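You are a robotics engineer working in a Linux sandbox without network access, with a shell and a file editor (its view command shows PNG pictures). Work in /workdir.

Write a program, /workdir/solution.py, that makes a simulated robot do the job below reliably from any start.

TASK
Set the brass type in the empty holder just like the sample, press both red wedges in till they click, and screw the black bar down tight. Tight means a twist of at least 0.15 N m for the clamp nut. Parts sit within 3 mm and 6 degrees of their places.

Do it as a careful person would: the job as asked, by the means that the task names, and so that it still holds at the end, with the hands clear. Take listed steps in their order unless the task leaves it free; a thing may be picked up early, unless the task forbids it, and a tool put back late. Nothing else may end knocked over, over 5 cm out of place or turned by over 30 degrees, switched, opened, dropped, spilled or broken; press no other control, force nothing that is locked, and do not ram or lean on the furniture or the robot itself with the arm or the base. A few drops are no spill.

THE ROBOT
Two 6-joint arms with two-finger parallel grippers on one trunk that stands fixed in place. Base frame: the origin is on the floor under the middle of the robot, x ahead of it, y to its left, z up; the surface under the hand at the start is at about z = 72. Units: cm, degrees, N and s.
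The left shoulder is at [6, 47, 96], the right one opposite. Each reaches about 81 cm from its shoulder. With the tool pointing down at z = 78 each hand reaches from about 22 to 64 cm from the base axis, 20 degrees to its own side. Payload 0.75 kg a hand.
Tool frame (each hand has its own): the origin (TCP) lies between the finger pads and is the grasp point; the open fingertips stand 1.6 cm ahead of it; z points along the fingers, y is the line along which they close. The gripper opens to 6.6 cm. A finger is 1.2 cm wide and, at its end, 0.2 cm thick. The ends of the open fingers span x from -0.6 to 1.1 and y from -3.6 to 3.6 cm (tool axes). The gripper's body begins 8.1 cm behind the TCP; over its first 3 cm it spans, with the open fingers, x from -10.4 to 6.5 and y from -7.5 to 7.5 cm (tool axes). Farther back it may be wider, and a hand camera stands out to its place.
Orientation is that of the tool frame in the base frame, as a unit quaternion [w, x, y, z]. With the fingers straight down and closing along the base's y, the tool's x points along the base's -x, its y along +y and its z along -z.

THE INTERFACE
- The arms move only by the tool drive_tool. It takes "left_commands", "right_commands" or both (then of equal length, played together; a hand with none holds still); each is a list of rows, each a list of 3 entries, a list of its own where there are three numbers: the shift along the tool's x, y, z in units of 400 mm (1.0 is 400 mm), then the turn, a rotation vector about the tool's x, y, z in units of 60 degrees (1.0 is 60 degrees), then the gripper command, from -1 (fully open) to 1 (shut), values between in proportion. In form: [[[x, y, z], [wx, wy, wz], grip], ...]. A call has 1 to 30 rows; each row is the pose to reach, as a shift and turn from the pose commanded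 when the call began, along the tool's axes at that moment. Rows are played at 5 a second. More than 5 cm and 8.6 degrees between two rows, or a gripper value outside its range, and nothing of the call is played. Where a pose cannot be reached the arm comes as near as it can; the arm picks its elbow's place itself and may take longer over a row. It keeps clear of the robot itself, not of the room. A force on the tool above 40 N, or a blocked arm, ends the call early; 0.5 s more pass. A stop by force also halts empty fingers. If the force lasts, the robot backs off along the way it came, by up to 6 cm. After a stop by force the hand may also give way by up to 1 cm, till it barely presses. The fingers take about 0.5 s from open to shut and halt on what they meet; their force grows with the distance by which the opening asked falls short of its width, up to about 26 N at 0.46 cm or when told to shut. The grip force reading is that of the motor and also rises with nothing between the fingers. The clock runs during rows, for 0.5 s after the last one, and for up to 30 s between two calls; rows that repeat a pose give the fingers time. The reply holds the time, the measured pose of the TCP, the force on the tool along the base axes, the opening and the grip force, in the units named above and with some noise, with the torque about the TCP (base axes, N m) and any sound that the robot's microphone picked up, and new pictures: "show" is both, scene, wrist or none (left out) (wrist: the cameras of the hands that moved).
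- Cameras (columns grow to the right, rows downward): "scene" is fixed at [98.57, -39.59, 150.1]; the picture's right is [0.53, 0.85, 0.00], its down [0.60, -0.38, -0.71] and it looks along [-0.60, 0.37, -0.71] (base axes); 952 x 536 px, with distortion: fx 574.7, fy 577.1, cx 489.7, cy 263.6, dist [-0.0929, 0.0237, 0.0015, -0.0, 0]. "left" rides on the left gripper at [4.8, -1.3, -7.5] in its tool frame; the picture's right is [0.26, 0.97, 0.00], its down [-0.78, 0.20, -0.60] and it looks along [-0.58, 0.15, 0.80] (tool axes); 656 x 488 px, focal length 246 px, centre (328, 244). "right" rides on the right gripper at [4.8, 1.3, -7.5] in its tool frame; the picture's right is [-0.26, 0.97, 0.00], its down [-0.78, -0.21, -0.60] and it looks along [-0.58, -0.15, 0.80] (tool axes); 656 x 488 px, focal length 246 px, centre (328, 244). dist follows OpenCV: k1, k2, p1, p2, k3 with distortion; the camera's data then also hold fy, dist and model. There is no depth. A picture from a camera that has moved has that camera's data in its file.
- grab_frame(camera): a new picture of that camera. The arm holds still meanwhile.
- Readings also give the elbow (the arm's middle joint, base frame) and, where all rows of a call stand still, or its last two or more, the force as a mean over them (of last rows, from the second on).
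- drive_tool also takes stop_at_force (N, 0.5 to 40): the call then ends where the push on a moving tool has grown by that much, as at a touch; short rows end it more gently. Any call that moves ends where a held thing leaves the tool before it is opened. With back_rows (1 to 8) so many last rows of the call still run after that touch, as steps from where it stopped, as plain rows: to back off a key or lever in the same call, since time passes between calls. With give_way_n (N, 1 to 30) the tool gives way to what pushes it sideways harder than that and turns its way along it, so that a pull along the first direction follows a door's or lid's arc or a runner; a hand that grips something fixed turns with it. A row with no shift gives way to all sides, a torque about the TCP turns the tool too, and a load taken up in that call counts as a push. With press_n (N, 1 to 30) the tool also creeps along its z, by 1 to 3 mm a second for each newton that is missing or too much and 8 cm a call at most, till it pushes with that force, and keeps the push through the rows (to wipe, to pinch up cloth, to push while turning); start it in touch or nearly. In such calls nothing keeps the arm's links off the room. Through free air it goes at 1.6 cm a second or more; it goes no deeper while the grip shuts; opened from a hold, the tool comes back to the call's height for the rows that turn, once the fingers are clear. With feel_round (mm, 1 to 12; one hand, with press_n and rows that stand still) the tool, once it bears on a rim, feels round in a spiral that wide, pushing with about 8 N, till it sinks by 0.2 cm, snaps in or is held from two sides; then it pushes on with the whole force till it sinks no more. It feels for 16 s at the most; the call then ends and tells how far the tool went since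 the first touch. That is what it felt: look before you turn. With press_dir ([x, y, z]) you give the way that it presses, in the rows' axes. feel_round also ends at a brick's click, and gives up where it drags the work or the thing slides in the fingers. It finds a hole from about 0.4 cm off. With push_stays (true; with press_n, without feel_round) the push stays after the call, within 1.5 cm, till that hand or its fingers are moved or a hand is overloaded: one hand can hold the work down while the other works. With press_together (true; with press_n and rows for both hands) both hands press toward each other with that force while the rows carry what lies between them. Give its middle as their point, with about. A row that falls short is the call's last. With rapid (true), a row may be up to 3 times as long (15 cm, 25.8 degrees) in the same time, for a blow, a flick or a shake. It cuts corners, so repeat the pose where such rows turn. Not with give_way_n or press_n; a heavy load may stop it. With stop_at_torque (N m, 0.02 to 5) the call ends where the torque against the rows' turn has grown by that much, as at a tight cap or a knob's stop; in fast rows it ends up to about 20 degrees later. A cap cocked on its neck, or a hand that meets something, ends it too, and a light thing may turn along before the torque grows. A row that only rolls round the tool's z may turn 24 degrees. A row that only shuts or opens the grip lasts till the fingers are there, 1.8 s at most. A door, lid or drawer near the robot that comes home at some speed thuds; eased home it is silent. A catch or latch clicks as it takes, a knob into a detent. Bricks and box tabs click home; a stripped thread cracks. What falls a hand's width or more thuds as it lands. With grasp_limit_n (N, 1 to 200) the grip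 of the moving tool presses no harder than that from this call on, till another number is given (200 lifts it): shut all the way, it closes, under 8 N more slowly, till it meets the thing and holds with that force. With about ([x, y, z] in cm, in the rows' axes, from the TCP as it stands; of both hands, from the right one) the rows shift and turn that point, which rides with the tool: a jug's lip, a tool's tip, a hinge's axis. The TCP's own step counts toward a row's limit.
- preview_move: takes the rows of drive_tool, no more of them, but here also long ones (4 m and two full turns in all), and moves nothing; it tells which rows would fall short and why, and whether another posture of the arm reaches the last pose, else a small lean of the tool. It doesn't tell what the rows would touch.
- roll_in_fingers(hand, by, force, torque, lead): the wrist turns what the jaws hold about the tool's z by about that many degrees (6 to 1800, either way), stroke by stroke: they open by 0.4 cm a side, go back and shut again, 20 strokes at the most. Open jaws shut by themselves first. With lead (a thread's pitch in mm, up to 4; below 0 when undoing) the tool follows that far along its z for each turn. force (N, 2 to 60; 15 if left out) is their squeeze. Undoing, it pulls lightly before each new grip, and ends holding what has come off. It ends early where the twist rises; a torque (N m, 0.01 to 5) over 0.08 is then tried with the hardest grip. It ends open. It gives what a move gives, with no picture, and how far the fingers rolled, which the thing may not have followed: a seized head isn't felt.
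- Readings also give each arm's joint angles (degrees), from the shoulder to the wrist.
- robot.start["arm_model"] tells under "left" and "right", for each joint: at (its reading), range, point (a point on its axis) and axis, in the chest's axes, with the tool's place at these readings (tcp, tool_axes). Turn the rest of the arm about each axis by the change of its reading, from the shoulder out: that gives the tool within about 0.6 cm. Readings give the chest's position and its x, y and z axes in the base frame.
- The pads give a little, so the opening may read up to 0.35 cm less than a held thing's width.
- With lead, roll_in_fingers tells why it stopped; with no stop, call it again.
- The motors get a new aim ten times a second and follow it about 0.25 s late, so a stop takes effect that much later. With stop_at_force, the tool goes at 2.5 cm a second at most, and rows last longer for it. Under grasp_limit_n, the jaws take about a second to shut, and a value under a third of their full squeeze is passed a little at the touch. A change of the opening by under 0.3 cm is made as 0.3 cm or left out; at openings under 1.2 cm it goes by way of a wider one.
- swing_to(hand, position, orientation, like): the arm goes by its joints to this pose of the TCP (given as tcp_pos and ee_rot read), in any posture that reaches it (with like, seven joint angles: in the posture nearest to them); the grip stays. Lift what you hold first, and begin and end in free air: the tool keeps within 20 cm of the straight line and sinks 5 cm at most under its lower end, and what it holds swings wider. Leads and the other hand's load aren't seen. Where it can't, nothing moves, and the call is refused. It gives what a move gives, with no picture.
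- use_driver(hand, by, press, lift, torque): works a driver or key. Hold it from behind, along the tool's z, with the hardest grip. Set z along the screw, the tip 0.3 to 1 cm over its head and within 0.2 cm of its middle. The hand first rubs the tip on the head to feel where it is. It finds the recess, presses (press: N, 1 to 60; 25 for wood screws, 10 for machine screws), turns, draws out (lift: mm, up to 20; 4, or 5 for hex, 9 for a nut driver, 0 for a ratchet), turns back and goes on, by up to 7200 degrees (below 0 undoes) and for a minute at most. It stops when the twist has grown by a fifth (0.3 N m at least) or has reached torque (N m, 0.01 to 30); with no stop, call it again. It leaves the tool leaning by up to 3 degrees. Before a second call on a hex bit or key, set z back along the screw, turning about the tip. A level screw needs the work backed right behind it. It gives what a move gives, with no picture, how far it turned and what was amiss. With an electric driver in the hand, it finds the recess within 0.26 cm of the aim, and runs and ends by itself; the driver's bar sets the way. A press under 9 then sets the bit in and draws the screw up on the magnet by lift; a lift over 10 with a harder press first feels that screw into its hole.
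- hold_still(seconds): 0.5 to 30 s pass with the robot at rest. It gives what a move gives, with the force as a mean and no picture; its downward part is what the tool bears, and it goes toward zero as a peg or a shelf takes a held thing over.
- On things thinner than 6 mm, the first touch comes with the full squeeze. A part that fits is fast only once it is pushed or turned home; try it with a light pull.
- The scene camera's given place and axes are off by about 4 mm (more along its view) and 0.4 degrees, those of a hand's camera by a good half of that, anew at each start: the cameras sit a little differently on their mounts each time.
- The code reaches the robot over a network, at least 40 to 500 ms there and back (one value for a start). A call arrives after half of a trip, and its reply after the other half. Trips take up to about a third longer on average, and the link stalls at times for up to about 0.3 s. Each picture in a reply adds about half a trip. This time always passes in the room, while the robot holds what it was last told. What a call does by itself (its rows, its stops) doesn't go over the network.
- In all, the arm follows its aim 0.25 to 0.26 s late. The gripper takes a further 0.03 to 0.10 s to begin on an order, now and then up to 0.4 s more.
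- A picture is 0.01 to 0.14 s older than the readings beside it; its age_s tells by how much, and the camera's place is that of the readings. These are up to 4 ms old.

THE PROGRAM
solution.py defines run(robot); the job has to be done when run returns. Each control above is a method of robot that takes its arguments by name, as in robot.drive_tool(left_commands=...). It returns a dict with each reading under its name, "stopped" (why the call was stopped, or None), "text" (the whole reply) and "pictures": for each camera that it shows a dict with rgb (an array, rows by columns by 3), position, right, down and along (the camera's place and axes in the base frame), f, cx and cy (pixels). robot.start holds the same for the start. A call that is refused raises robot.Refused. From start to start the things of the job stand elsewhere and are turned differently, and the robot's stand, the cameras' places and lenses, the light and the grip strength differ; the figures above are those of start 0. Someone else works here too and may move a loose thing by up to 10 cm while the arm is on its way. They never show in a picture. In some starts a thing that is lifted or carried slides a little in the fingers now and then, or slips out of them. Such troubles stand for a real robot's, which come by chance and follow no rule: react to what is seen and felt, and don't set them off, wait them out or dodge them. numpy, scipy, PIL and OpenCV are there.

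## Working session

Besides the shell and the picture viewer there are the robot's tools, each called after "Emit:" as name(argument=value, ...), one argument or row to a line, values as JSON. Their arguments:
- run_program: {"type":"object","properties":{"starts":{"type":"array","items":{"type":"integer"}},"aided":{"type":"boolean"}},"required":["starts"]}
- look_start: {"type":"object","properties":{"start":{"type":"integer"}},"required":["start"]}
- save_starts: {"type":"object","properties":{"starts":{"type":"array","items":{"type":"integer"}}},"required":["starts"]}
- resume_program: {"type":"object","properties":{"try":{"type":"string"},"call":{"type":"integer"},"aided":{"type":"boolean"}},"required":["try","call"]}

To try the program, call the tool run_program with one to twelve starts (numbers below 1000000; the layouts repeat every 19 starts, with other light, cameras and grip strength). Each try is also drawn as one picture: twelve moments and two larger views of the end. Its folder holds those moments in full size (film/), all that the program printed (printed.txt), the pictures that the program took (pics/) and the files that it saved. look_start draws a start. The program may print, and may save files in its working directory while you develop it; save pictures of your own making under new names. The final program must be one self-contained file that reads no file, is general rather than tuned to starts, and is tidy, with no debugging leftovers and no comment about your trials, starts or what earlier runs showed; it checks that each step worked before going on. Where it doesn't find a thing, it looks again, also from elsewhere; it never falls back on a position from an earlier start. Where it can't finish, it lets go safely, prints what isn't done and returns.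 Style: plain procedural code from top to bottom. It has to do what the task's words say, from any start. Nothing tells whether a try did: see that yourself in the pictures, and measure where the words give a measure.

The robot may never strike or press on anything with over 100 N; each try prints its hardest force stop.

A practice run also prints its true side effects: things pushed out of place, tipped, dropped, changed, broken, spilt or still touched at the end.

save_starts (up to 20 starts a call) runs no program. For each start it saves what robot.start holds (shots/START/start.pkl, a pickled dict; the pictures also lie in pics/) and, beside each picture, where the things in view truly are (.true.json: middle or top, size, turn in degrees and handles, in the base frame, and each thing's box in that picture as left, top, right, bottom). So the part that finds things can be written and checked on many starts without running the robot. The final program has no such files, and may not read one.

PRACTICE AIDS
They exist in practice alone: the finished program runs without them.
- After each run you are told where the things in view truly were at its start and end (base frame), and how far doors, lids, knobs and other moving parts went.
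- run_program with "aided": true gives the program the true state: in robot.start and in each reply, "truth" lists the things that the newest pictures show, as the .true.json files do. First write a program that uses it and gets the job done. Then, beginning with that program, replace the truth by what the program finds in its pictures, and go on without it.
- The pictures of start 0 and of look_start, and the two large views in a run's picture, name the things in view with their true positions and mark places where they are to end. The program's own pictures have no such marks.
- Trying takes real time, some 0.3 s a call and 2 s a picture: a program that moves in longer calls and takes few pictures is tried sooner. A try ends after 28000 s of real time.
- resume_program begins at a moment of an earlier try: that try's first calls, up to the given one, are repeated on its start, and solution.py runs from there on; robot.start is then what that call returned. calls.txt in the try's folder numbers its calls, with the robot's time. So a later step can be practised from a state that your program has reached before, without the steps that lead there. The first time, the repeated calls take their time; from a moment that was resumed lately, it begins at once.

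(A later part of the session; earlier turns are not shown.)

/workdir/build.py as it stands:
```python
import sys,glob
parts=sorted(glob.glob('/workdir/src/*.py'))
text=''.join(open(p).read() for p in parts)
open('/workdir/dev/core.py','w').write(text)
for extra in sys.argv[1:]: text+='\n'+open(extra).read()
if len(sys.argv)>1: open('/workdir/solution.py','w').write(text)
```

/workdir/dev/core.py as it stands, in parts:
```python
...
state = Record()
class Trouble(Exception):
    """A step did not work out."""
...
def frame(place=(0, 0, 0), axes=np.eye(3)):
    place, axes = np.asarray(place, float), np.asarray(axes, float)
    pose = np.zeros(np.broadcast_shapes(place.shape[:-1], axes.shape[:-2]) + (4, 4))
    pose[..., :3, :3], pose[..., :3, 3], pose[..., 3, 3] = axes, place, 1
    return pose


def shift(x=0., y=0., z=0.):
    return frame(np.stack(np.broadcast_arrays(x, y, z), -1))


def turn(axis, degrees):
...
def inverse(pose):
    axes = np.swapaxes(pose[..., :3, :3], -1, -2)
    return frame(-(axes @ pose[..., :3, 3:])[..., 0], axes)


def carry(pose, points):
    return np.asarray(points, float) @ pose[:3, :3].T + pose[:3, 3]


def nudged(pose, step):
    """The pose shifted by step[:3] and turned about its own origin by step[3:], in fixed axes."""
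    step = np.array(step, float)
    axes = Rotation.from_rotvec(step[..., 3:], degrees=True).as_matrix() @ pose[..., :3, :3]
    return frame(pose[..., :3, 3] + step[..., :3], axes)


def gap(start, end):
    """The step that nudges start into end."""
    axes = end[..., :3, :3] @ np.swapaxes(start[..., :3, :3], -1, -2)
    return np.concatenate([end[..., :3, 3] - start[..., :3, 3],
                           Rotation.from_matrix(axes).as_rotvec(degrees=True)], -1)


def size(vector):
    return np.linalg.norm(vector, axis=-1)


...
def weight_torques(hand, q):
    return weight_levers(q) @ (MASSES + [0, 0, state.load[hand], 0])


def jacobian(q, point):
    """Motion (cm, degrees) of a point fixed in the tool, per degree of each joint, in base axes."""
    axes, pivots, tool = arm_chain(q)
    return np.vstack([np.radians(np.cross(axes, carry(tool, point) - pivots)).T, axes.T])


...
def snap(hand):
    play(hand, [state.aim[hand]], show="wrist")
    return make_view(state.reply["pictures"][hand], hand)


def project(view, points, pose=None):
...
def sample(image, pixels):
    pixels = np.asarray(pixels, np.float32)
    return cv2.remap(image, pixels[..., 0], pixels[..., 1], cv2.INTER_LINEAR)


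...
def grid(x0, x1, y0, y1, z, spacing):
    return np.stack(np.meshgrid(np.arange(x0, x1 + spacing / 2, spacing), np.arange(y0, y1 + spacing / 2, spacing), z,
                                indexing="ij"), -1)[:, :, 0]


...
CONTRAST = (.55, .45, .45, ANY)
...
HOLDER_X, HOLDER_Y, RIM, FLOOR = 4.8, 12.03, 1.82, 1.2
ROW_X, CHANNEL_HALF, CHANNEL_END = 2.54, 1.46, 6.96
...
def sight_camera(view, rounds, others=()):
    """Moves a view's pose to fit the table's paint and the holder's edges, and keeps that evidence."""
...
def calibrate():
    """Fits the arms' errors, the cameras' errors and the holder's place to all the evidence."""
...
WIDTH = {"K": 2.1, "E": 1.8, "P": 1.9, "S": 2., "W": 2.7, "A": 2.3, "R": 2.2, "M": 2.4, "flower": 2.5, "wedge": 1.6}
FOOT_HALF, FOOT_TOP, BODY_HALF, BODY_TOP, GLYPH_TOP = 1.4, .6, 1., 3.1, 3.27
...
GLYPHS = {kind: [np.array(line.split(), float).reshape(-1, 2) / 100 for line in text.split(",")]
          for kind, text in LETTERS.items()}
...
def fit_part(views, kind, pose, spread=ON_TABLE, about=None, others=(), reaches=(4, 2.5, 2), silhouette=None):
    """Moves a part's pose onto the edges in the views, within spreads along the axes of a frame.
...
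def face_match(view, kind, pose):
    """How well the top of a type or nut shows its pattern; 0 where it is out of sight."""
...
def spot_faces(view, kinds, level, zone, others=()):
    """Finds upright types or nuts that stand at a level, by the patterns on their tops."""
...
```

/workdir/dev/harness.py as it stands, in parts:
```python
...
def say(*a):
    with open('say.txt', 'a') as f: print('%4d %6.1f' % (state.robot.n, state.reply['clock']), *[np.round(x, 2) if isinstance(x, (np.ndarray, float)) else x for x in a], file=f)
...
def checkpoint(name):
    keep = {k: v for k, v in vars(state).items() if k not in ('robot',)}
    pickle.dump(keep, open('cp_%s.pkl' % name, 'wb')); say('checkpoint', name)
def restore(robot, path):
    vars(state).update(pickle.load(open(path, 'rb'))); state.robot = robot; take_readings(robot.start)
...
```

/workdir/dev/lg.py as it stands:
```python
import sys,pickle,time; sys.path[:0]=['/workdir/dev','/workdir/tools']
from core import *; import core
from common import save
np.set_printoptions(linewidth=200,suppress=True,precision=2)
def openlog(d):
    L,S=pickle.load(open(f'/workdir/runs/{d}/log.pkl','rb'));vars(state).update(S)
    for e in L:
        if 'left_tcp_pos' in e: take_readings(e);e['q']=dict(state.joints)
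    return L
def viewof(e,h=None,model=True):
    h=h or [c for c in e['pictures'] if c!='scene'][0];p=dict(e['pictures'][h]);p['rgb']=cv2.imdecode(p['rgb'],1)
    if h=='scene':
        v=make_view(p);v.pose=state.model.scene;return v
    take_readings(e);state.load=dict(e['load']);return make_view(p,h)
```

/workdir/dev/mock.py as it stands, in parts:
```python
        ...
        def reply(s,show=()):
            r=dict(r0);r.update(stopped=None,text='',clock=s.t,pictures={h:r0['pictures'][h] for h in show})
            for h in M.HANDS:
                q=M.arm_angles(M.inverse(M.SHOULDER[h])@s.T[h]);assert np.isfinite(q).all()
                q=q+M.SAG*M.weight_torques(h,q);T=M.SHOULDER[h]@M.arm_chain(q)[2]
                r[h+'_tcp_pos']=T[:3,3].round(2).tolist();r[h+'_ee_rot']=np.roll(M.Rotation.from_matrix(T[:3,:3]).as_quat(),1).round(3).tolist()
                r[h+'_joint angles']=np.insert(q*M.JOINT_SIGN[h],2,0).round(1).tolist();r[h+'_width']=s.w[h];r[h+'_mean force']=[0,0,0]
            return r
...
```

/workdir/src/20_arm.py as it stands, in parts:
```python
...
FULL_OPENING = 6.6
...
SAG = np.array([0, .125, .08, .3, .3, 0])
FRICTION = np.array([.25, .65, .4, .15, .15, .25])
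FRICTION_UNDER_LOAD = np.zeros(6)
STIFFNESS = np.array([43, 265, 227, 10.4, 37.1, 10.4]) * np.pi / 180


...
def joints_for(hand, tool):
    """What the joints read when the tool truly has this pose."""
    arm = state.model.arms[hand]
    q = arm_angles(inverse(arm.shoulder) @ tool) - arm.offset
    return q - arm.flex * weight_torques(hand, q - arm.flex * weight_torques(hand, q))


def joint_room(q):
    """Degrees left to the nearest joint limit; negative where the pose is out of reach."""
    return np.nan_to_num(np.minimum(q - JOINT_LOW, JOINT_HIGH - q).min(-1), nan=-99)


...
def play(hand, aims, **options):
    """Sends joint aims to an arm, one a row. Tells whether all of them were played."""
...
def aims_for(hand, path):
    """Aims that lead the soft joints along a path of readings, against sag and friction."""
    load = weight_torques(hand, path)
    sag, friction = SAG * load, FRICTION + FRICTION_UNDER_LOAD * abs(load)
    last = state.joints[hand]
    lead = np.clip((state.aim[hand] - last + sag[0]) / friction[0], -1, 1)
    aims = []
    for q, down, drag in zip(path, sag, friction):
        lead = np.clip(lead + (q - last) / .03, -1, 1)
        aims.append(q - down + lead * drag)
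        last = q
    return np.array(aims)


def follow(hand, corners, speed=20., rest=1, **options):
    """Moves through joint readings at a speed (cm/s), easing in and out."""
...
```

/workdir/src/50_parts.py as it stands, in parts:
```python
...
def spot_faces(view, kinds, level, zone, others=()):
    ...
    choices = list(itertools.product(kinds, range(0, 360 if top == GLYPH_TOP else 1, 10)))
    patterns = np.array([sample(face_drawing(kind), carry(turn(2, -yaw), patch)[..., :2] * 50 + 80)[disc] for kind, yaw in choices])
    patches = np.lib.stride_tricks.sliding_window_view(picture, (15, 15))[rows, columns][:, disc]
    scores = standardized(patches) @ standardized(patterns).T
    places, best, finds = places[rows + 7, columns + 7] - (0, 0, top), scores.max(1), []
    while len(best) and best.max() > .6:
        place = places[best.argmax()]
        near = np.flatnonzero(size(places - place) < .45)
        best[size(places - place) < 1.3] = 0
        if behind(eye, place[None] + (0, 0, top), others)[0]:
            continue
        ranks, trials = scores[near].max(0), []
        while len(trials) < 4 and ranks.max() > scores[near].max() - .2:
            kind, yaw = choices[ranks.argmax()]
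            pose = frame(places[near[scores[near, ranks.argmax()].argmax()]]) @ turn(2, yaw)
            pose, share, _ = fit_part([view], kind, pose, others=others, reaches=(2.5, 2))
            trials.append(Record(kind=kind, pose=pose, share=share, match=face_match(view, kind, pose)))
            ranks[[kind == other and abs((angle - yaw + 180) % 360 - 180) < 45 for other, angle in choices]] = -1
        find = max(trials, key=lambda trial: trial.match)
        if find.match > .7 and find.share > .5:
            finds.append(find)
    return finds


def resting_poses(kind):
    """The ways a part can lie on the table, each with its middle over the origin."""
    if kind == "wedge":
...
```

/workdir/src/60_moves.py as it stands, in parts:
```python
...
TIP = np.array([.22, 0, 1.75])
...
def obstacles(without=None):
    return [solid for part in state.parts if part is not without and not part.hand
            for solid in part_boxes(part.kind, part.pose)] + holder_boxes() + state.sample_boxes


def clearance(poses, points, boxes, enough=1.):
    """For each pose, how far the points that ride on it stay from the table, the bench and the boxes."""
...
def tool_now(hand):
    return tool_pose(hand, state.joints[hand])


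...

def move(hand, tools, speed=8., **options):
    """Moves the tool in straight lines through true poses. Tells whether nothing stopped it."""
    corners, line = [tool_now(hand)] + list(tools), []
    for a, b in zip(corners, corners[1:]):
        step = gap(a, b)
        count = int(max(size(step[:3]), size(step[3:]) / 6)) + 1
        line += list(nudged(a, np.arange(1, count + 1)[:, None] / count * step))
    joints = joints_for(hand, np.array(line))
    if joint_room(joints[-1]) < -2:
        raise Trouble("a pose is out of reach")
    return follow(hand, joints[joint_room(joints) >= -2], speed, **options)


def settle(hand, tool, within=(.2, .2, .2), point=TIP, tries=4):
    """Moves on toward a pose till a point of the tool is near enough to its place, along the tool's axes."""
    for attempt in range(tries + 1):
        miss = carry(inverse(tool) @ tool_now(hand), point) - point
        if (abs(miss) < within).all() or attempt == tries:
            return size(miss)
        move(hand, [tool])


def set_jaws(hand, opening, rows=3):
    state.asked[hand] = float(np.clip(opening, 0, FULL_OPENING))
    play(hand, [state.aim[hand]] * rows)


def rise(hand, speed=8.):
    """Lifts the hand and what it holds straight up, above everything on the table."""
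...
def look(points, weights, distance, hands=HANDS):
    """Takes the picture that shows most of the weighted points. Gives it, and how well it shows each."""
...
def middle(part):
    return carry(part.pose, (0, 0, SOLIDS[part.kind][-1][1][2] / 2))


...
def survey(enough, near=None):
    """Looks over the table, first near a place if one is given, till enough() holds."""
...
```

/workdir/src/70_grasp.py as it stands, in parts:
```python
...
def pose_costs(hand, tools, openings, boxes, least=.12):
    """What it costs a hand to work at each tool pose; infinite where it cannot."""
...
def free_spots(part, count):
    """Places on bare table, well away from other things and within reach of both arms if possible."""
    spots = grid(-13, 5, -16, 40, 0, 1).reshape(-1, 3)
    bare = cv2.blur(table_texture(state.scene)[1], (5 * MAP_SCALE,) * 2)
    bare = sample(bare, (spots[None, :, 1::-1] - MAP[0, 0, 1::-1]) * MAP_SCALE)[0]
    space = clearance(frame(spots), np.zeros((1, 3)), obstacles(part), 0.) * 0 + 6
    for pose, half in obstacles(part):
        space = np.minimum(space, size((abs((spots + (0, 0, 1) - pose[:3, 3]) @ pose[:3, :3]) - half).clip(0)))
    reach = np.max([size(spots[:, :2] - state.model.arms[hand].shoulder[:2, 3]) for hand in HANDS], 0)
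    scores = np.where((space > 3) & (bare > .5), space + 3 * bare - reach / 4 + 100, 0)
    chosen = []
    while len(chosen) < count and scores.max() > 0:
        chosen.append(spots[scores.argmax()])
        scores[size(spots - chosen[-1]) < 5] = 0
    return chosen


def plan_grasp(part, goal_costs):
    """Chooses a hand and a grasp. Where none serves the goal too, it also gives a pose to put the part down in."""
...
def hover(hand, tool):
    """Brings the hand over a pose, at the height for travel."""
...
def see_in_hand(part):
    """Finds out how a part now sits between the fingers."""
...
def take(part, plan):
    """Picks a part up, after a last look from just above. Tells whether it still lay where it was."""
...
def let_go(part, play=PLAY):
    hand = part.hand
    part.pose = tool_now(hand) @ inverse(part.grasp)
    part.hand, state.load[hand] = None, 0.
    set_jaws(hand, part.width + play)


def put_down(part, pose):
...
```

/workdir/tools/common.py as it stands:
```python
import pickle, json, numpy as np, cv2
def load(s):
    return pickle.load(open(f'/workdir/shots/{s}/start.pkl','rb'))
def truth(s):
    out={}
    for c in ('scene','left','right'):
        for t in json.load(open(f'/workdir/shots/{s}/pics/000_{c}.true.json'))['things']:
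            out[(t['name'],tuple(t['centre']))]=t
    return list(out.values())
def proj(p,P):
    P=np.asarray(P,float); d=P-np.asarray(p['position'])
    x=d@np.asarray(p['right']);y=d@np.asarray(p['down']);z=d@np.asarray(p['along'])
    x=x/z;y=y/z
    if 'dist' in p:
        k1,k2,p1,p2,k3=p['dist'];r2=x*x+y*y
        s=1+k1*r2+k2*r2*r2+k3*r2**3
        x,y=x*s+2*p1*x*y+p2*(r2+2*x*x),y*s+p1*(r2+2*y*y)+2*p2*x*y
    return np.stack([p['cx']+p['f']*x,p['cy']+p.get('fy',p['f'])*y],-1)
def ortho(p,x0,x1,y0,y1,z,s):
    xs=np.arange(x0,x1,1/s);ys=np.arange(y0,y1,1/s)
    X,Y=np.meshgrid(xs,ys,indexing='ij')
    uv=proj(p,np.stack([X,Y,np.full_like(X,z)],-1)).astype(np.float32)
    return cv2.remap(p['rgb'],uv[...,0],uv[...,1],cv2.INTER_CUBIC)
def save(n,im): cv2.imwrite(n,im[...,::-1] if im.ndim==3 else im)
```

```bash
cd /workdir/dev; cat > t16.py <<'E'
from lg import *
L=openlog('011_start0');h='left';A=[];B=[];G=[]
for e in L:
    if e['tag']=='push' and e['rows']==4 and h+'_mean force' in e:
        q=e['q'][h];J=jacobian(q,(0,0,0));f=np.array(e[h+'_mean force']);t=np.array(e[h+'_wrist_torque'])
        A.append(np.degrees(J[:3]).T@f/100+J[3:].T@t);B.append(e['aim'][h]-q);G.append(weight_torques(h,q))
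A,B,G=map(np.array,(A,B,G))
for j in range(6):
    M=np.c_[A[:,j],np.ones(len(A))];x=np.linalg.lstsq(M,B[:,j],rcond=None)[0];print(j+1,x,'K',np.degrees(-1/x[0]).round(),'rms',(M@x-B[:,j]).std().round(2),'tau',A[:,j].min().round(2),A[:,j].max().round(2),G[:,j].mean().round(2))
print(np.c_[A,B][:16]);print(L[0].keys(), openlog('010_start0') and state.values[:6])
E
python t16.py
```

```text
1 [-0.77  0.02] K 74.0 rms 0.16 tau -2.52 3.16 0.0
2 [-0.14 -1.17] K 398.0 rms 0.68 tau -7.71 0.44 12.11
3 [-0.24 -0.65] K 241.0 rms 0.32 tau -5.86 1.03 4.78
4 [-0.93  0.02] K 61.0 rms 0.17 tau -0.46 0.8 -0.03
5 [-0.37 -0.11] K 154.0 rms 0.19 tau -3.3 1.64 0.51
6 [-3.33 -0.09] K 17.0 rms 0.27 tau -0.05 0.06 0.01
[[-0.01 -0.19 -0.17  0.02 -0.05  0.02 -0.01 -1.03 -0.82  0.19 -0.04 -0.14]
 [ 0.08  0.09  0.57 -0.05  0.45 -0.05 -0.   -0.58 -0.89  0.09 -0.18 -0.15]
 [-0.12 -0.73  0.55 -0.05  0.67 -0.02 -0.02 -0.36 -0.94  0.1  -0.25 -0.16]
 [-0.04 -2.3   0.3  -0.02  0.99 -0.   -0.01 -0.07 -0.76  0.01 -0.5  -0.16]
 [-0.07 -4.41 -0.37  0.04  1.13  0.06 -0.03  0.35 -0.83 -0.   -0.57 -0.18]
 [-0.31 -7.71 -1.1   0.02  1.64  0.04  0.    1.   -0.64 -0.08 -0.91 -0.07]
 [ 0.04 -4.52 -1.74  0.07  0.02 -0.01  0.01 -0.44 -0.19 -0.11  0.07  0.03]
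 [ 0.15 -1.66 -1.92  0.11 -1.    0.02  0.04 -1.74  0.09 -0.11  0.37  0.04]
 [ 0.   -1.09 -1.64  0.06 -0.9   0.03 -0.43 -1.68 -0.46 -0.1   0.46 -0.2 ]
 [ 0.78 -0.52 -1.59  0.15 -1.08 -0.02 -0.62 -1.89  0.   -0.19  0.15 -0.13]
 [ 1.18 -0.87 -2.22  0.3  -1.38  0.01 -0.91 -1.9   0.29 -0.2  -0.05 -0.49]
 [ 1.45 -1.07 -2.53  0.4  -1.53  0.02 -1.17 -1.9   0.4  -0.38  0.17 -0.35]
 [ 1.76 -1.32 -2.92  0.44 -1.75  0.01 -1.43 -1.85  0.6  -0.57  0.08 -0.22]
 [ 3.16 -1.   -4.09  0.8  -2.57  0.03 -2.05 -1.49  0.28 -0.91  0.78 -0.09]
 [ 0.05  0.13  0.74  0.    0.49 -0.02 -0.   -0.17 -1.43 -0.26 -0.05  0.17]
 [-0.1   0.03  0.76 -0.03  0.55 -0.03  0.17 -0.14 -1.38 -0.09 -0.17  0.01]]
dict_keys(['stopped', 'text', 'clock', 'left_tcp_pos', 'left_ee_rot', 'left_ft_force', 'left_mean force', 'left_wrist_torque', 'left_width', 'left_grasp_force', 'left_joint angles', 'left_elbow', 'right_tcp_pos', 'right_ee_rot', 'right_ft_force', 'right_mean force', 'right_wrist_torque', 'right_width', 'right_grasp_force', 'right_joint angles', 'right_elbow', "left joints allow a turn about the tool's z of", 'chest position', 'chest axes', 'pictures', 'name', 'n', 'tag', 'kw', 'moved', 'rows', 'aim0', 'values', 'load', 'asked', 'aim', 'q']) [ 1.26 -0.64 -0.06  0.01 -0.05  0.3 ]
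```

```bash
cd /workdir && python - <<'E'
p='src/20_arm.py';s=open(p).read()
s=s.replace('''FRICTION_UNDER_LOAD = np.zeros(6)
STIFFNESS = np.array([43, 265, 227, 10.4, 37.1, 10.4]) * np.pi / 180
''','''COMPLIANCE = np.array([.77, .17, .24, .9, .4, 3.3])
''')
s=s.replace('''    load = weight_torques(hand, path)
    sag, friction = SAG * load, FRICTION + FRICTION_UNDER_LOAD * abs(load)
    last = state.joints[hand]
    lead = np.clip((state.aim[hand] - last + sag[0]) / friction[0], -1, 1)
    aims = []
    for q, down, drag in zip(path, sag, friction):
        lead = np.clip(lead + (q - last) / .03, -1, 1)
        aims.append(q - down + lead * drag)
''','''    sag, last = SAG * weight_torques(hand, path), state.joints[hand]
    lead = np.clip((state.aim[hand] - last + sag[0]) / FRICTION, -1, 1)
    aims = []
    for q, down in zip(path, sag):
        lead = np.clip(lead + (q - last) / .03, -1, 1)
        aims.append(q - down + lead * FRICTION)
''')
open(p,'w').write(s)
p='src/60_moves.py';s=open(p).read()
a=s.index("def move(");b=s.index("def settle")
s=s[:a]+'''def move(hand, tools, speed=8., forces=(), **options):
    """Moves the tool straight through true poses, pushing at each with a force (N) if given."""
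    corners, line, pushes = [tool_now(hand)] + list(tools), [], []
    forces = np.vstack([np.zeros(3), *forces, np.zeros((len(tools) - len(forces), 3))])
    for i in range(len(tools)):
        step = gap(corners[i], corners[i + 1])
        count = int(max(size(step[:3]), size(step[3:]) / 6)) + 1
        line += list(nudged(corners[i], np.arange(1, count + 1)[:, None] / count * step))
        pushes += list(np.linspace(forces[i], forces[i + 1], count + 1)[1:])
    joints = joints_for(hand, np.array(line))
    if joint_room(joints[-1]) < -2:
        raise Trouble("a pose is out of reach")
    path = [q + COMPLIANCE * np.degrees(push @ jacobian(q, TIP)[:3]) / 100
            for q, push in zip(joints, pushes) if joint_room(q) >= -2]
    return follow(hand, path, speed, **options)


def ease(hand):
    """Takes the push off a hand and leaves it where it is."""
    play(hand, [state.joints[hand] - SAG * weight_torques(hand, state.joints[hand])])


'''+s[b:]
open(p,'w').write(s)
p='src/70_grasp.py';s=open(p).read()
s=s.replace("    space = clearance(frame(spots), np.zeros((1, 3)), obstacles(part), 0.) * 0 + 6\n","    space = np.full(len(spots), 6.)\n")
s+='''

def fetch(kind, goal_costs):
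    """Gets a loose part of a kind into a hand, held in a way that suits its goal."""
    def loose():
        return [part for part in state.parts if part.kind == kind and not part.placed]

    for _ in range(8):
        if not survey(loose):
            raise Trouble("no loose " + kind + " is to be seen")
        plans = []
        for part in loose():
            try:
                plans.append((plan_grasp(part, goal_costs), part))
            except Trouble:
                continue
        if not plans:
            raise Trouble("no hand can get at the " + kind)
        plan, part = min(plans, key=lambda pair: pair[0].cost)
        say('plan', kind, plan.hand, float(plan.cost), gap(np.eye(4), part.pose), 'tilt', np.degrees(np.arccos(-(part.pose @ plan.grasp)[2, 2])), plan.stop is not None and gap(np.eye(4), plan.stop))  # DEV
        if not take(part, plan):
            survey(loose, middle(part))
        elif plan.stop is None:
            return part
        else:
            put_down(part, plan.stop)
    raise Trouble("the " + kind + " could not be picked up")
'''
open(p,'w').write(s)
E
cat > src/80_rows.py <<'E'


# ---------------------------------------------------------------- the rows of type

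def read_sample():
    """The places of all types in the holder, row by row, as the sample shows them."""
    points = carry(state.sample, np.vstack([grid(x, x, -7, 6, FLOOR + GLYPH_TOP, 1)[0] for x in (-ROW_X, ROW_X)]))
    x, y = state.sample[:2, 3]
    weights, letters = np.ones(len(points)), []
    for _ in range(8):
        view, shown = look(points, weights, 19)
        weights *= 1 - .7 * shown
        for find in spot_faces(view, list(GLYPHS), FLOOR, (x - 7, x + 7, y - 11, y + 11)):
            find.place = carry(inverse(state.sample), find.pose[:3, 3])
            same = [old for old in letters if size(old.place - find.place) < 1.2]
            if abs(abs(find.place[0]) - ROW_X) < 1.2 and all(old.match < find.match for old in same):
                letters = [old for old in letters if size(old.place - find.place) >= 1.2] + [find]
        slots, whole = [], True
        for row_x in (ROW_X, -ROW_X):
            row = sorted((find for find in letters if find.place[0] * row_x > 0), key=lambda find: find.place[1])
            widths = np.array([WIDTH[find.kind] for find in row])
            places = np.cumsum(widths) - widths / 2 - CHANNEL_END
            whole &= abs(2 * CHANNEL_END - widths.sum() - WIDTH["wedge"]) < .6 and all(find.match > .8 for find in row)
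            whole = whole and np.ptp(places - [find.place[1] for find in row]) < .45
            slots += [Record(kind=find.kind, x=row_x, y=place, part=None,
                             yaw=90 * np.sign((inverse(state.sample) @ find.pose)[1, 0])) for find, place in zip(row, places)]
        if whole:
            return slots
    raise Trouble("the sample could not be read")


def leaning(slot, lean, y, inward=0., lift=0., yaw=None):
    """A type's pose in its channel, tipped over one edge of its foot, which lies by the wall."""
    side = np.sign(lean) or 1
    edge = shift(slot.x + side * (CHANNEL_HALF - .06 - FOOT_TOP * np.sin(np.radians(abs(lean))) - inward), y, FLOOR + lift)
    return edge @ turn(1, lean) @ shift(-side * FOOT_HALF) @ turn(2, slot.yaw if yaw is None else yaw)


def ways_into_row(slot, hand, tools, widths, part=None):
    """Ways to bring a type into its place, and what each costs with each grasp."""
    boxes = obstacles(part)
    slim = [(pose, half - (0, .2, 0) * (np.abs(pose[0, 3] - slot.x) < .5) * (pose[2, 3] > RIM)) for pose, half in boxes]
    ways, costs = [], []
    for yaw in (slot.yaw, -slot.yaw)[:1 + (slot.kind == "flower")]:
        for lean in (-16, -24, 16):
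            for ahead in (.6, 1.2):
                entry = pose_costs(hand, leaning(slot, lean, slot.y + ahead, .6, .3, yaw) @ tools, widths, boxes) + ahead
                some = np.flatnonzero(np.isfinite(entry) & (widths == 2 * BODY_HALF))
                for rest, short in itertools.product((0, lean / 2, lean), (0, ahead)):
                    last = leaning(slot, rest, slot.y + short, yaw=yaw) @ tools[some]
                    cost = np.full(len(tools), np.inf)
                    cost[some] = entry[some] / 2 + pose_costs(hand, last, widths[some], slim, 0) / 2 + abs(rest) / 12 + 5 * short
                    ways.append(Record(yaw=yaw, lean=lean, ahead=ahead, rest=rest, short=short))
                    costs.append(cost)
    return ways, np.array(costs)


def set_type(slot):
    part = fetch(slot.kind, lambda hand, tools, widths: ways_into_row(slot, hand, tools, widths)[1].min(0))
    hand = part.hand
    for stage in range(2):
        ways, costs = ways_into_row(slot, hand, part.grasp[None], np.array([part.width]))
        if np.isfinite(costs.min()) or not stage:
            way = ways[costs.argmin()]
        if not stage:
            hover(hand, leaning(slot, way.lean, slot.y + way.ahead, .6, .3, way.yaw) @ part.grasp)
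            before = part.grasp  # DEV
            share = see_in_hand(part)
            say('in hand', share, gap(np.eye(4), inverse(before) @ part.grasp), state.opening[hand])  # DEV
    say('way', way, float(costs.min()))  # DEV
    side = np.sign(way.lean)
    entry = leaning(slot, way.lean, slot.y + way.ahead, .6, .35, way.yaw) @ part.grasp
    move(hand, [shift(z=2.) @ entry, entry])
    say('entry', gap(entry @ inverse(part.grasp), tool_now(hand) @ inverse(part.grasp)))  # DEV
    poses = [leaning(slot, way.lean, slot.y + way.ahead, 0, .3, way.yaw), leaning(slot, way.lean, slot.y + way.ahead, yaw=way.yaw),
             leaning(slot, way.rest, slot.y + way.ahead, yaw=way.yaw)]
    move(hand, [pose @ part.grasp for pose in poses], 4., [(2 * side, 0, 0), (2 * side, 0, -3), (side, 0, -3)])
    say('down', gap(poses[-1], tool_now(hand) @ inverse(part.grasp)))  # DEV
    last = leaning(slot, way.rest, slot.y + way.short, yaw=way.yaw)
    move(hand, [last @ part.grasp] * 2, 4., [(0, 0, 0), (0, 0 if way.short else -4, -1)], rest=2)
    say('slid', gap(last, tool_now(hand) @ inverse(part.grasp)), np.array(state.reply[hand + '_mean force']))  # DEV
    ease(hand)
    let_go(part)
    rise(hand)
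    state.asked[hand] = FULL_OPENING
    set_jaws(hand, FULL_OPENING, 2)
    part.placed, part.pose, slot.part = True, leaning(slot, 0, slot.y + way.short, yaw=way.yaw), part
    view = snap(hand)
    if sight_camera(view, ((5, 3), (3, 2)), obstacles()):
        calibrate()
    pose, share, count = fit_part([view], part.kind, part.pose, np.array([.3, .4, .2, 3, 5, 3]), others=obstacles(part),
                                  reaches=(10, 6, 3, 2), silhouette=CONTRAST)
    say('placed', slot.kind, gap(leaning(slot, 0, slot.y, yaw=way.yaw), pose), share, count)  # DEV
E
cat > dev/e5.py <<'E'
def main(robot):
    restore(robot, '/workdir/runs/010_start0/cp_survey.pkl')
    robot.tag = 'sample'
    state.slots = read_sample(); say([(s.kind, s.x, round(s.y, 2), s.yaw) for s in state.slots])
    for i, slot in enumerate(state.slots[:4]):
        checkpoint('slot%d' % i)
        robot.tag = 'type%d' % i; t0 = time.time()
        set_type(slot); say('time', time.time() - t0)
    look(np.array([[2.5, -3, 4.]]), np.ones(1), 16)
E
python build.py dev/harness.py dev/e5.py && cd dev && cat > t17.py <<'E'
from lg import *
core.say=print
L=openlog('010_start0')
slot=Record(kind='K',x=ROW_X,y=-5.91,yaw=-90)
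for p in state.parts:
    if p.kind in 'KEPSW':
        t0=time.time();slot.kind=p.kind;pl=plan_grasp(p,lambda hand,tools,widths: ways_into_row(slot,hand,tools,widths)[1].min(0));print(p.kind,pl.cost,pl.hand,pl.stop is not None and gap(np.eye(4),pl.stop),gap(np.eye(4),pl.grasp),time.time()-t0)
E
python t17.py
```

```text
Traceback (most recent call last):
  File "/workdir/dev/t17.py", line 7, in <module>
    t0=time.time();slot.kind=p.kind;pl=plan_grasp(p,lambda hand,tools,widths: ways_into_row(slot,hand,tools,widths)[1].min(0));print(p.kind,pl.cost,pl.hand,pl.stop is not None and gap(np.eye(4),pl.stop),gap(np.eye(4),pl.grasp),time.time()-t0)
                                       ~~~~~~~~~~^^^^^^^^^^^^^^^^^^^^^^^^^^^^^^^^^^^^^^^^^^^^^^^^^^^^^^^^^^^^^^^^^^^^^^^^^^^^^
  File "/workdir/dev/core.py", line 1110, in plan_grasp
    finish = {hand: goal_costs(hand, ways.tool, ways.width) for hand in HANDS}
                    ~~~~~~~~~~^^^^^^^^^^^^^^^^^^^^^^^^^^^^^
  File "/workdir/dev/t17.py", line 7, in <lambda>
    t0=time.time();slot.kind=p.kind;pl=plan_grasp(p,lambda hand,tools,widths: ways_into_row(slot,hand,tools,widths)[1].min(0));print(p.kind,pl.cost,pl.hand,pl.stop is not None and gap(np.eye(4),pl.stop),gap(np.eye(4),pl.grasp),time.time()-t0)
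                                                                              ~~~~~~~~~~~~~^^^^^^^^^^^^^^^^^^^^^^^^
  File "/workdir/dev/core.py", line 1271, in ways_into_row
    slim = [(pose, half - (0, .2, 0) * (np.abs(pose[0, 3] - slot.x) < .5) * (pose[2, 3] > RIM)) for pose, half in boxes]
                          ~~~~~~~~~~~^~~~~~~~~~~~~~~~~~~~~~~~~~~~~~~~~~~~
TypeError: can't multiply sequence by non-int of type 'numpy.bool'
```

```bash
cd /workdir && python - <<'E'
p='src/80_rows.py';s=open(p).read()
s=s.replace("slim = [(pose, half - (0, .2, 0) * (np.abs(pose[0, 3] - slot.x) < .5) * (pose[2, 3] > RIM)) for pose, half in boxes]","slim = [(pose, half - (0, .2 * (abs(pose[0, 3] - slot.x) < .5 and pose[2, 3] > RIM), 0)) for pose, half in boxes]")
open(p,'w').write(s)
E
python build.py dev/harness.py dev/e5.py && cd dev && python t17.py
```

```text
S 5.181484899650842 left [ -9.   2.   0.   0.   0. -45.] [ -0.24   0.     3.35   0.   165.     0.  ] 0.4417455196380615
K 5.418382525251836 left [  -9.    2.    0.   -0.   -0. -150.] [  -0.     -0.24    3.35 -119.27  119.27   15.7 ] 0.37847352027893066
P 5.395878802600323 left [  -9.    2.    0.   -0.   -0. -150.] [  -0.     -0.24    3.35 -119.27  119.27   15.7 ] 0.3896455764770508
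E 5.63577224223075 left [ -10.    3.    0.   -0.   -0. -105.] [ -0.24   0.     3.35   0.   165.     0.  ] 0.4241816997528076
E 5.61333497468264 left [  -9.    2.    0.   -0.   -0. -150.] [  -0.     -0.47    3.3  -114.93  114.93   22.86] 0.28893113136291504
W 5.529349448029211 left [  -9.    2.    0.   -0.   -0. -150.] [  -0.     -0.24    3.35 -119.27  119.27   15.7 ] 0.3737809658050537
```

Emit:
resume_program(
  try="010_start0",
  call=31,
)

```text
start 0: the program ran to its end; ended at 120 s after 17 calls; force stops 0; side effects: none; picture: runs/012_start0/film.png
truly, at the start (base frame, cm): letter k type middle [48.8, 33.0, 73.6], turned 175.0 degrees; letter e type middle [43.9, 7.5, 73.6], turned -46.0 degrees; letter e type middle [57.2, 16.9, 73.6], turned -118.0 degrees; letter p type middle [40.0, 40.9, 73.6], turned -3.0 degrees; letter s type middle [50.9, 22.5, 73.6], turned -107.0 degrees; flower type middle [59.9, 33.1, 73.6], turned -96.0 degrees; letter w type middle [38.1, 25.3, 73.6], turned -77.0 degrees; letter a type middle [37.9, 35.3, 73.6], turned -175.0 degrees; letter r type middle [39.3, -3.6, 73.6], turned -93.0 degrees; letter m type middle [43.2, 33.4, 73.6], turned 43.0 degrees; flower type middle [45.6, -8.7, 73.6], turned -139.0 degrees; clamp bar middle [43.8, -34.2, 73.2], turned -87.0 degrees; red wedge middle [59.2, -3.5, 72.8], turned 127.0 degrees; clamp nut middle [48.4, -14.9, 72.7], turned 118.0 degrees; red wedge middle [38.9, 6.7, 72.8], turned -28.0 degrees; clamp nut middle [38.0, -29.5, 72.7], turned -86.0 degrees
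truly, at the end (base frame, cm): letter k type middle [48.8, 33.0, 73.6], turned 175.0 degrees; letter e type middle [43.9, 7.5, 73.6], turned -46.0 degrees; letter e type middle [57.2, 16.9, 73.6], turned -118.0 degrees; letter p type middle [40.0, 40.9, 73.6], turned -3.0 degrees; letter s type middle [50.9, 22.5, 73.6], turned -107.0 degrees; flower type middle [59.9, 33.1, 73.6], turned -96.0 degrees; letter w type middle [38.1, 25.3, 73.6], turned -77.0 degrees; letter a type middle [37.9, 35.3, 73.6], turned -175.0 degrees; letter r type middle [39.3, -3.6, 73.6], turned -93.0 degrees; letter m type middle [43.2, 33.4, 73.6], turned 43.0 degrees; flower type middle [45.6, -8.7, 73.6], turned -139.0 degrees; clamp bar middle [43.8, -34.2, 73.2], turned -87.0 degrees; red wedge middle [59.2, -3.5, 72.8], turned 127.0 degrees; clamp nut middle [48.4, -14.9, 72.7], turned 118.0 degrees; red wedge middle [38.9, 6.7, 72.8], turned -28.0 degrees; bench scale tare button middle [65.4, -29.5, 73.9], slid to -0.0 (shut 0.0, open 0.2)
truly, parts that move: bench scale tare button slides from 0 (shut) to 2 (open) mm: -0 at the start, -0 to -0 on the way, -0 at the end
Traceback (most recent call last):
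  File "solution.py", line 1355, in run
    try: main(Spy(robot))
         ~~~~^^^^^^^^^^^^
  File "solution.py", line 1372, in main
    state.slots = read_sample(); say([(s.kind, s.x, round(s.y, 2), s.yaw) for s in state.slots])
                  ~~~~~~~~~~~^^
  File "solution.py", line 1258, in read_sample
    raise Trouble("the sample could not be read")
<run_path>.Trouble: the sample could not be read
```

```bash
cd /workdir && cat runs/012_start0/say.txt
```

```text
cat: runs/012_start0/say.txt: No such file or directory
```

```bash
cd /workdir/dev && cat > t18.py <<'E'
from lg import *
L=openlog('012_start0');V=[viewof(e) for e in L if e.get('pictures')];x,y=state.sample[:2,3];print(gap(np.eye(4),state.sample))
for v in V[:3]:
    sight_camera(v,((3,3),(3,2)))
    for f in sorted(spot_faces(v, list(GLYPHS), FLOOR, (x - 7, x + 7, y - 11, y + 11)),key=lambda f:(f.pose[0,3]>x,f.pose[1,3])): print(f.kind,gap(np.eye(4),f.pose)[[0,1,5]],round(f.match,2),end='; ')
    print()
save('/workdir/v/m.png',np.hstack([v.image for v in V[:2]]).astype(np.uint8))
E
python t18.py
```

```text
[  2.99 -28.38   0.     0.     0.     3.  ]
W [  0.01 -34.13 -89.21] 0.93; A [ -0.01 -31.61 -90.16] 0.97; R [ -0.   -29.38 -90.65] 0.96; M [  0.01 -27.01 -90.12] 0.97; flower [  0.   -24.54  89.96] 0.98; flower [  5.07 -24.53 -88.53] 0.98; 
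W [ -0.03 -34.08 -90.12] 0.93; A [ -0.04 -31.57 -90.42] 0.97; R [ -0.04 -29.33 -89.47] 0.96; M [ -0.01 -26.97 -90.17] 0.96; flower [ -0.02 -24.5  -90.06] 0.98; 
R [ -0.05 -29.26 -89.87] 0.97; M [ -0.06 -26.95 -89.67] 0.96; flower [ -0.04 -24.46 -88.49] 0.97; K [  5.04 -34.38 -87.96] 0.92; E [  5.03 -30.53 -89.84] 0.97; S [  5.01 -26.71 -90.51] 0.99; flower [  5.02 -24.44  90.92] 0.99; 
```

View /workdir/v/m.png

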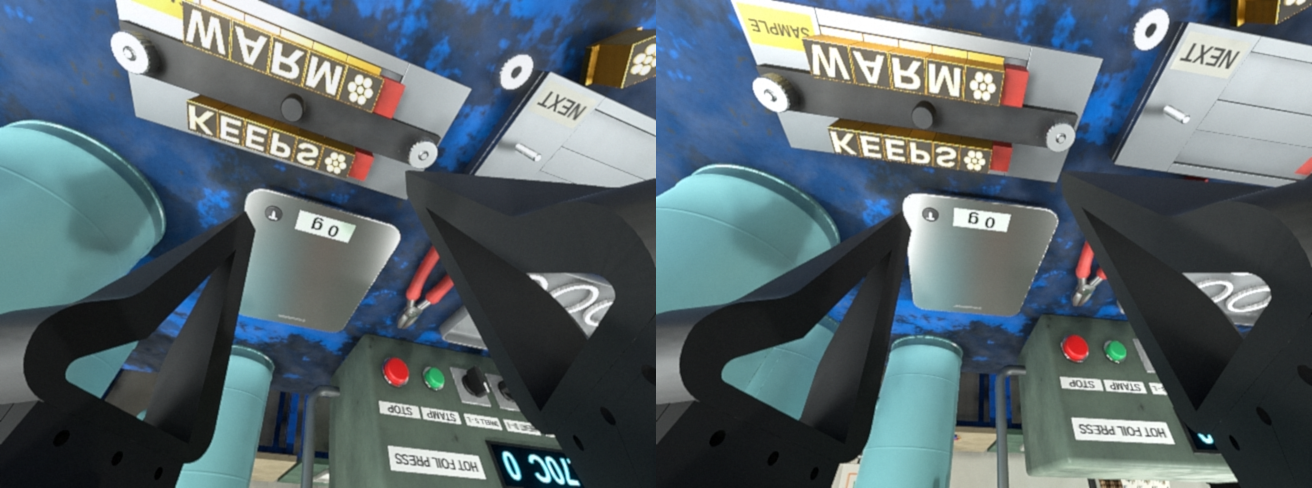

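```bash
cd /workdir && python - <<'E'
p='src/50_parts.py';s=open(p).read()
s=s.replace("        best[size(places - place) < 1.3] = 0\n","        best[size(places - place) < .5] = 0\n")
s=s.replace("""            finds.append(find)
    return finds


def resting""","""            finds.append(find)
            best[size(places - place) < 1.4] = 0
    return finds


def resting""")
open(p,'w').write(s)
E
python build.py; cd dev; sed -i 's/V\[:3\]/V/; s/V\[:2\]/V[2:4]/; s/    print()/    print(v.pose[:3,3])/' t18.py; time python t18.py
```

```text
[  2.99 -28.38   0.     0.     0.     3.  ]
W [  0.01 -34.13 -89.21] 0.93; A [ -0.01 -31.61 -90.16] 0.97; R [ -0.   -29.38 -90.65] 0.96; M [  0.01 -27.01 -90.12] 0.97; flower [  0.   -24.54  89.96] 0.98; flower [  5.07 -24.53 -88.53] 0.98; [ -1.85 -26.9   23.05]
W [ -0.03 -34.08 -90.12] 0.93; A [ -0.04 -31.57 -90.42] 0.97; R [ -0.04 -29.33 -89.47] 0.96; M [ -0.01 -26.97 -90.17] 0.96; flower [ -0.02 -24.5  -90.06] 0.98; [ -3.77 -24.63  22.95]
R [ -0.05 -29.26 -89.87] 0.97; M [ -0.06 -26.95 -89.67] 0.96; flower [ -0.04 -24.46 -88.49] 0.97; K [  5.04 -34.38 -87.96] 0.92; E [  5.03 -30.53 -89.84] 0.97; S [  5.01 -26.71 -90.51] 0.99; flower [  5.02 -24.44  90.92] 0.99; [  0.97 -28.64  22.72]
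W [ -0.01 -34.11 -90.63] 0.94; A [ -0.04 -31.59 -89.92] 0.95; R [ -0.03 -29.32 -89.6 ] 0.97; M [ -0.02 -27.   -90.35] 0.97; flower [ -0.02 -24.52  90.97] 0.98; E [  5.06 -30.62 -91.55] 0.97; P [  5.08 -28.71 -86.98] 0.95; flower [  5.07 -24.48 -89.19] 0.98; [ -1.36 -27.41  23.2 ]
W [  0.   -34.09 -89.31] 0.92; A [ -0.02 -31.58 -90.34] 0.97; R [ -0.02 -29.35 -91.93] 0.96; M [  0.   -26.97 -89.68] 0.95; flower [ -0.01 -24.53 -89.82] 0.98; [ -3.07 -25.53  22.71]
W [ -0.02 -34.07 -89.33] 0.95; A [ -0.02 -31.54 -90.35] 0.97; R [ -0.01 -29.29 -90.15] 0.96; M [ -0.01 -26.93 -90.47] 0.97; flower [ -0.02 -24.46 -89.17] 0.98; [ -3.84 -29.17  22.75]
W [ -0.1  -33.89 -89.66] 0.94; A [ -0.1  -31.38 -90.24] 0.98; R [ -0.06 -29.13 -89.58] 0.95; M [ -0.06 -26.76 -88.4 ] 0.94; flower [ -0.08 -24.33 -90.21] 0.96; [ -5.25 -25.25  19.9 ]
W [ -0.06 -34.08 -91.5 ] 0.92; A [ -0.06 -31.55 -88.83] 0.95; R [ -0.06 -29.31 -89.1 ] 0.95; M [ -0.04 -26.96 -90.32] 0.96; flower [ -0.03 -24.49 -89.94] 0.97; K [  5.06 -34.4  -88.29] 0.93; P [  5.06 -28.68 -91.02] 0.97; flower [  5.04 -24.47 -88.21] 0.97; [ -1.01 -26.9   22.07]
real	0m8.538s
user	0m7.792s
sys	0m0.190s
```

```bash
cd /workdir/dev; cat > t19.py <<'E'
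from lg import *
L=openlog('012_start0');V=[viewof(e) for e in L if e.get('pictures')];ims=[]
for v in V[:4]:
    sight_camera(v,((3,3),(3,2)))
    ims.append(sample(v.image,project(v,grid(-2,7,-37,-21,4.47,1/25))))
    for k,y in zip('KEEPS',(-34.4,-32.45,-30.6,-28.7,-26.7)):
        P=shift(5.05,y,FLOOR)@turn(2,-90);p,s,c=fit_part([v],k,P,reaches=(2.5,2));print(k,round(s,2),c,round(face_match(v,k,p),2),end='; ')
    print()
save('/workdir/v/m.png',np.vstack([np.hstack(ims[:2]),np.hstack(ims[2:])]).astype(np.uint8))
E
python t19.py
```

```text
K 0.46 105 0.91; E 0.41 94 0.98; E 0.43 97 0.97; P 0.48 99 0.97; S 0.4 66 0.98; 
K 0.42 95 0.91; E 0.38 87 0.98; E 0.48 110 0.96; P 0.42 87 0.98; S 0.43 94 0.99; 
K 0.53 120 0.93; E 0.46 106 0.97; E 0.6 137 0.97; P 0.48 75 0.98; S 0.55 121 0.98; 
K 0.47 106 0.93; E 0.5 113 0.97; E 0.52 119 0.97; P 0.51 106 0.95; S 0.47 78 0.98; 
```

```bash
cd /workdir && sed -i 's/if find.match > .7 and find.share > .5:/if find.match > .85 and find.share > .3 or find.match > .72 and find.share > .55:/' src/50_parts.py && python build.py dev/harness.py dev/e5.py
```

```text
(no output)
```

Emit:
resume_program(
  try="010_start0",
  call=31,
)

```text
start 0: the program ran to its end; ended at 173 s after 36 calls; force stops 0; side effects: none; picture: runs/013_start0/film.png
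truly, at the start (base frame, cm): letter k type middle [48.8, 33.0, 73.6], turned 175.0 degrees; letter e type middle [43.9, 7.5, 73.6], turned -46.0 degrees; letter e type middle [57.2, 16.9, 73.6], turned -118.0 degrees; letter p type middle [40.0, 40.9, 73.6], turned -3.0 degrees; letter s type middle [50.9, 22.5, 73.6], turned -107.0 degrees; flower type middle [59.9, 33.1, 73.6], turned -96.0 degrees; letter w type middle [38.1, 25.3, 73.6], turned -77.0 degrees; letter a type middle [37.9, 35.3, 73.6], turned -175.0 degrees; letter r type middle [39.3, -3.6, 73.6], turned -93.0 degrees; letter m type middle [43.2, 33.4, 73.6], turned 43.0 degrees; flower type middle [45.6, -8.7, 73.6], turned -139.0 degrees; clamp bar middle [43.8, -34.2, 73.2], turned -87.0 degrees; red wedge middle [59.2, -3.5, 72.8], turned 127.0 degrees; clamp nut middle [48.4, -14.9, 72.7], turned 118.0 degrees; red wedge middle [38.9, 6.7, 72.8], turned -28.0 degrees; clamp nut middle [38.0, -29.5, 72.7], turned -86.0 degrees
truly, at the end (base frame, cm): letter k type middle [55.0, -6.9, 74.9], turned -90.0 degrees; letter e type middle [43.9, 7.5, 73.6], turned -46.0 degrees; letter e type middle [59.3, 24.2, 73.7], turned -116.0 degrees; letter p type middle [40.0, 40.9, 73.6], turned -3.0 degrees; letter s type middle [50.9, 22.5, 73.6], turned -107.0 degrees; flower type middle [59.9, 33.1, 73.6], turned -96.0 degrees; letter w type middle [38.1, 25.3, 73.6], turned -77.0 degrees; letter a type middle [37.9, 35.3, 73.6], turned -175.0 degrees; letter r type middle [39.3, -3.6, 73.6], turned -93.0 degrees; flower type middle [45.6, -8.7, 73.6], turned -139.0 degrees; clamp bar middle [43.8, -34.2, 73.2], turned -87.0 degrees; red wedge middle [59.2, -3.5, 72.8], turned 127.0 degrees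; clamp nut middle [48.4, -14.9, 72.7], turned 118.0 degrees; red wedge middle [38.9, 6.7, 72.8], turned -28.0 degrees; clamp nut middle [38.0, -29.5, 72.7], turned -86.0 degrees; gasket ring middle [67.5, 20.0, 72.8]
Traceback (most recent call last):
  File "solution.py", line 1356, in run
    try: main(Spy(robot))
         ~~~~^^^^^^^^^^^^
  File "solution.py", line 1377, in main
    set_type(slot); say('time', time.time() - t0)
    ~~~~~~~~^^^^^^
  File "solution.py", line 1289, in set_type
    part = fetch(slot.kind, lambda hand, tools, widths: ways_into_row(slot, hand, tools, widths)[1].min(0))
  File "solution.py", line 1224, in fetch
    if not take(part, plan):
           ~~~~^^^^^^^^^^^^
  File "solution.py", line 1171, in take
    take_stock(view)
    ~~~~~~~~~~^^^^^^
  File "solution.py", line 1023, in take_stock
    state.parts.remove(part)
    ~~~~~~~~~~~~~~~~~~^^^^^^
ValueError: The truth value of an array with more than one element is ambiguous. Use a.any() or a.all()
```

```bash
cd /workdir && cat runs/013_start0/say.txt
```

```text
   3   96.2 [('K', 2.54, np.float64(-5.91), np.float64(-90.0)), ('E', 2.54, np.float64(-3.96), np.float64(-90.0)), ('E', 2.54, np.float64(-2.16), np.float64(-90.0)), ('P', 2.54, np.float64(-0.31), np.float64(-90.0)), ('S', 2.54, np.float64(1.64), np.float64(-90.0)), ('flower', 2.54, np.float64(3.89), np.float64(-90.0)), ('W', -2.54, np.float64(-5.61), np.float64(-90.0)), ('A', -2.54, np.float64(-3.11), np.float64(-90.0)), ('R', -2.54, np.float64(-0.86), np.float64(-90.0)), ('M', -2.54, np.float64(1.44), np.float64(-90.0)), ('flower', -2.54, np.float64(3.89), np.float64(90.0))]
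   3   96.2 checkpoint slot0
   3   96.2 plan K left 5.42 [ -3.7   34.1    0.     0.01  -0.06 175.27] tilt 14.96 [  -9.    2.    0.   -0.   -0. -150.]
  14  120.4 plan K right 2.55 [  -8.86    1.95    0.     -0.     -0.   -150.  ] tilt 22.5 False
  25  150.9 in hand 1.0 [-0.07  0.07  0.13 -0.02 -0.77  0.34] 1.94
  25  150.9 way namespace(yaw=np.float64(-90.0), lean=-16, ahead=0.6, rest=-8.0, short=0) 1.92
  26  153.0 entry [-0.05  0.02  0.12 -0.04 -0.26  0.1 ]
  27  154.8 down [ 0.06 -0.01  0.11 -0.04  0.15  0.2 ]
  28  156.8 slid [ 0.08  0.17  0.11  0.24 -0.22  0.3 ] [2.26 6.64 5.01]
  33  162.8 placed K [-0.05  0.05 -0.04  0.51  0.16 -0.19] 0.96 101
  33  162.8 time 49.34
  33  162.8 checkpoint slot1
  33  162.8 plan E left 7.01 [   4.7    17.92   -0.     -0.02   -0.09 -117.86] tilt 22.55 [  -9.    2.    0.   -0.   -0. -150.]
```

```bash
cd /workdir && sed -i 's/                state.parts.remove(part)/                state.parts = [other for other in state.parts if other is not part]/' src/60_moves.py && sed -i 's/state.slots\[:4\]/state.slots/; s/^    look(np.array.*/    checkpoint("rows")/' dev/e5.py && python build.py dev/harness.py dev/e5.py
```

```text
(no output)
```

Emit:
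resume_program(
  try="010_start0",
  call=31,
)

```text
start 0: the program ran to its end; ended at 515 s after 223 calls; force stops 0; side effects: none; picture: runs/014_start0/film.png
truly, at the start (base frame, cm): letter k type middle [48.8, 33.0, 73.6], turned 175.0 degrees; letter e type middle [43.9, 7.5, 73.6], turned -46.0 degrees; letter e type middle [57.2, 16.9, 73.6], turned -118.0 degrees; letter p type middle [40.0, 40.9, 73.6], turned -3.0 degrees; letter s type middle [50.9, 22.5, 73.6], turned -107.0 degrees; flower type middle [59.9, 33.1, 73.6], turned -96.0 degrees; letter w type middle [38.1, 25.3, 73.6], turned -77.0 degrees; letter a type middle [37.9, 35.3, 73.6], turned -175.0 degrees; letter r type middle [39.3, -3.6, 73.6], turned -93.0 degrees; letter m type middle [43.2, 33.4, 73.6], turned 43.0 degrees; flower type middle [45.6, -8.7, 73.6], turned -139.0 degrees; clamp bar middle [43.8, -34.2, 73.2], turned -87.0 degrees; red wedge middle [59.2, -3.5, 72.8], turned 127.0 degrees; clamp nut middle [48.4, -14.9, 72.7], turned 118.0 degrees; red wedge middle [38.9, 6.7, 72.8], turned -28.0 degrees; clamp nut middle [38.0, -29.5, 72.7], turned -86.0 degrees
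truly, at the end (base frame, cm): letter k type middle [55.0, -6.9, 74.8], turned -90.0 degrees; letter e type middle [54.9, -3.2, 75.2], turned -90.0 degrees; letter e type middle [55.0, -5.0, 74.9], turned -90.0 degrees; letter p type middle [55.0, -1.3, 74.9], turned -90.0 degrees; letter s type middle [55.0, 0.6, 74.8], turned -90.0 degrees; flower type middle [55.1, 3.1, 74.9], turned -89.0 degrees; letter w type middle [49.9, -6.6, 74.8], turned -90.0 degrees; letter a type middle [50.0, -4.1, 74.8], turned -90.0 degrees; letter r type middle [50.0, -1.8, 74.8], turned -90.0 degrees; letter m type middle [49.9, 0.5, 74.8], turned -90.0 degrees; flower type middle [50.0, 2.9, 74.9], turned -90.0 degrees; clamp bar middle [43.8, -34.2, 73.2], turned -87.0 degrees; red wedge middle [59.2, -3.5, 72.8], turned 127.0 degrees; clamp nut middle [48.4, -14.9, 72.7], turned 118.0 degrees; red wedge middle [38.9, 6.7, 72.8], turned -28.0 degrees; clamp nut middle [38.0, -29.5, 72.7], turned -86.0 degrees
```

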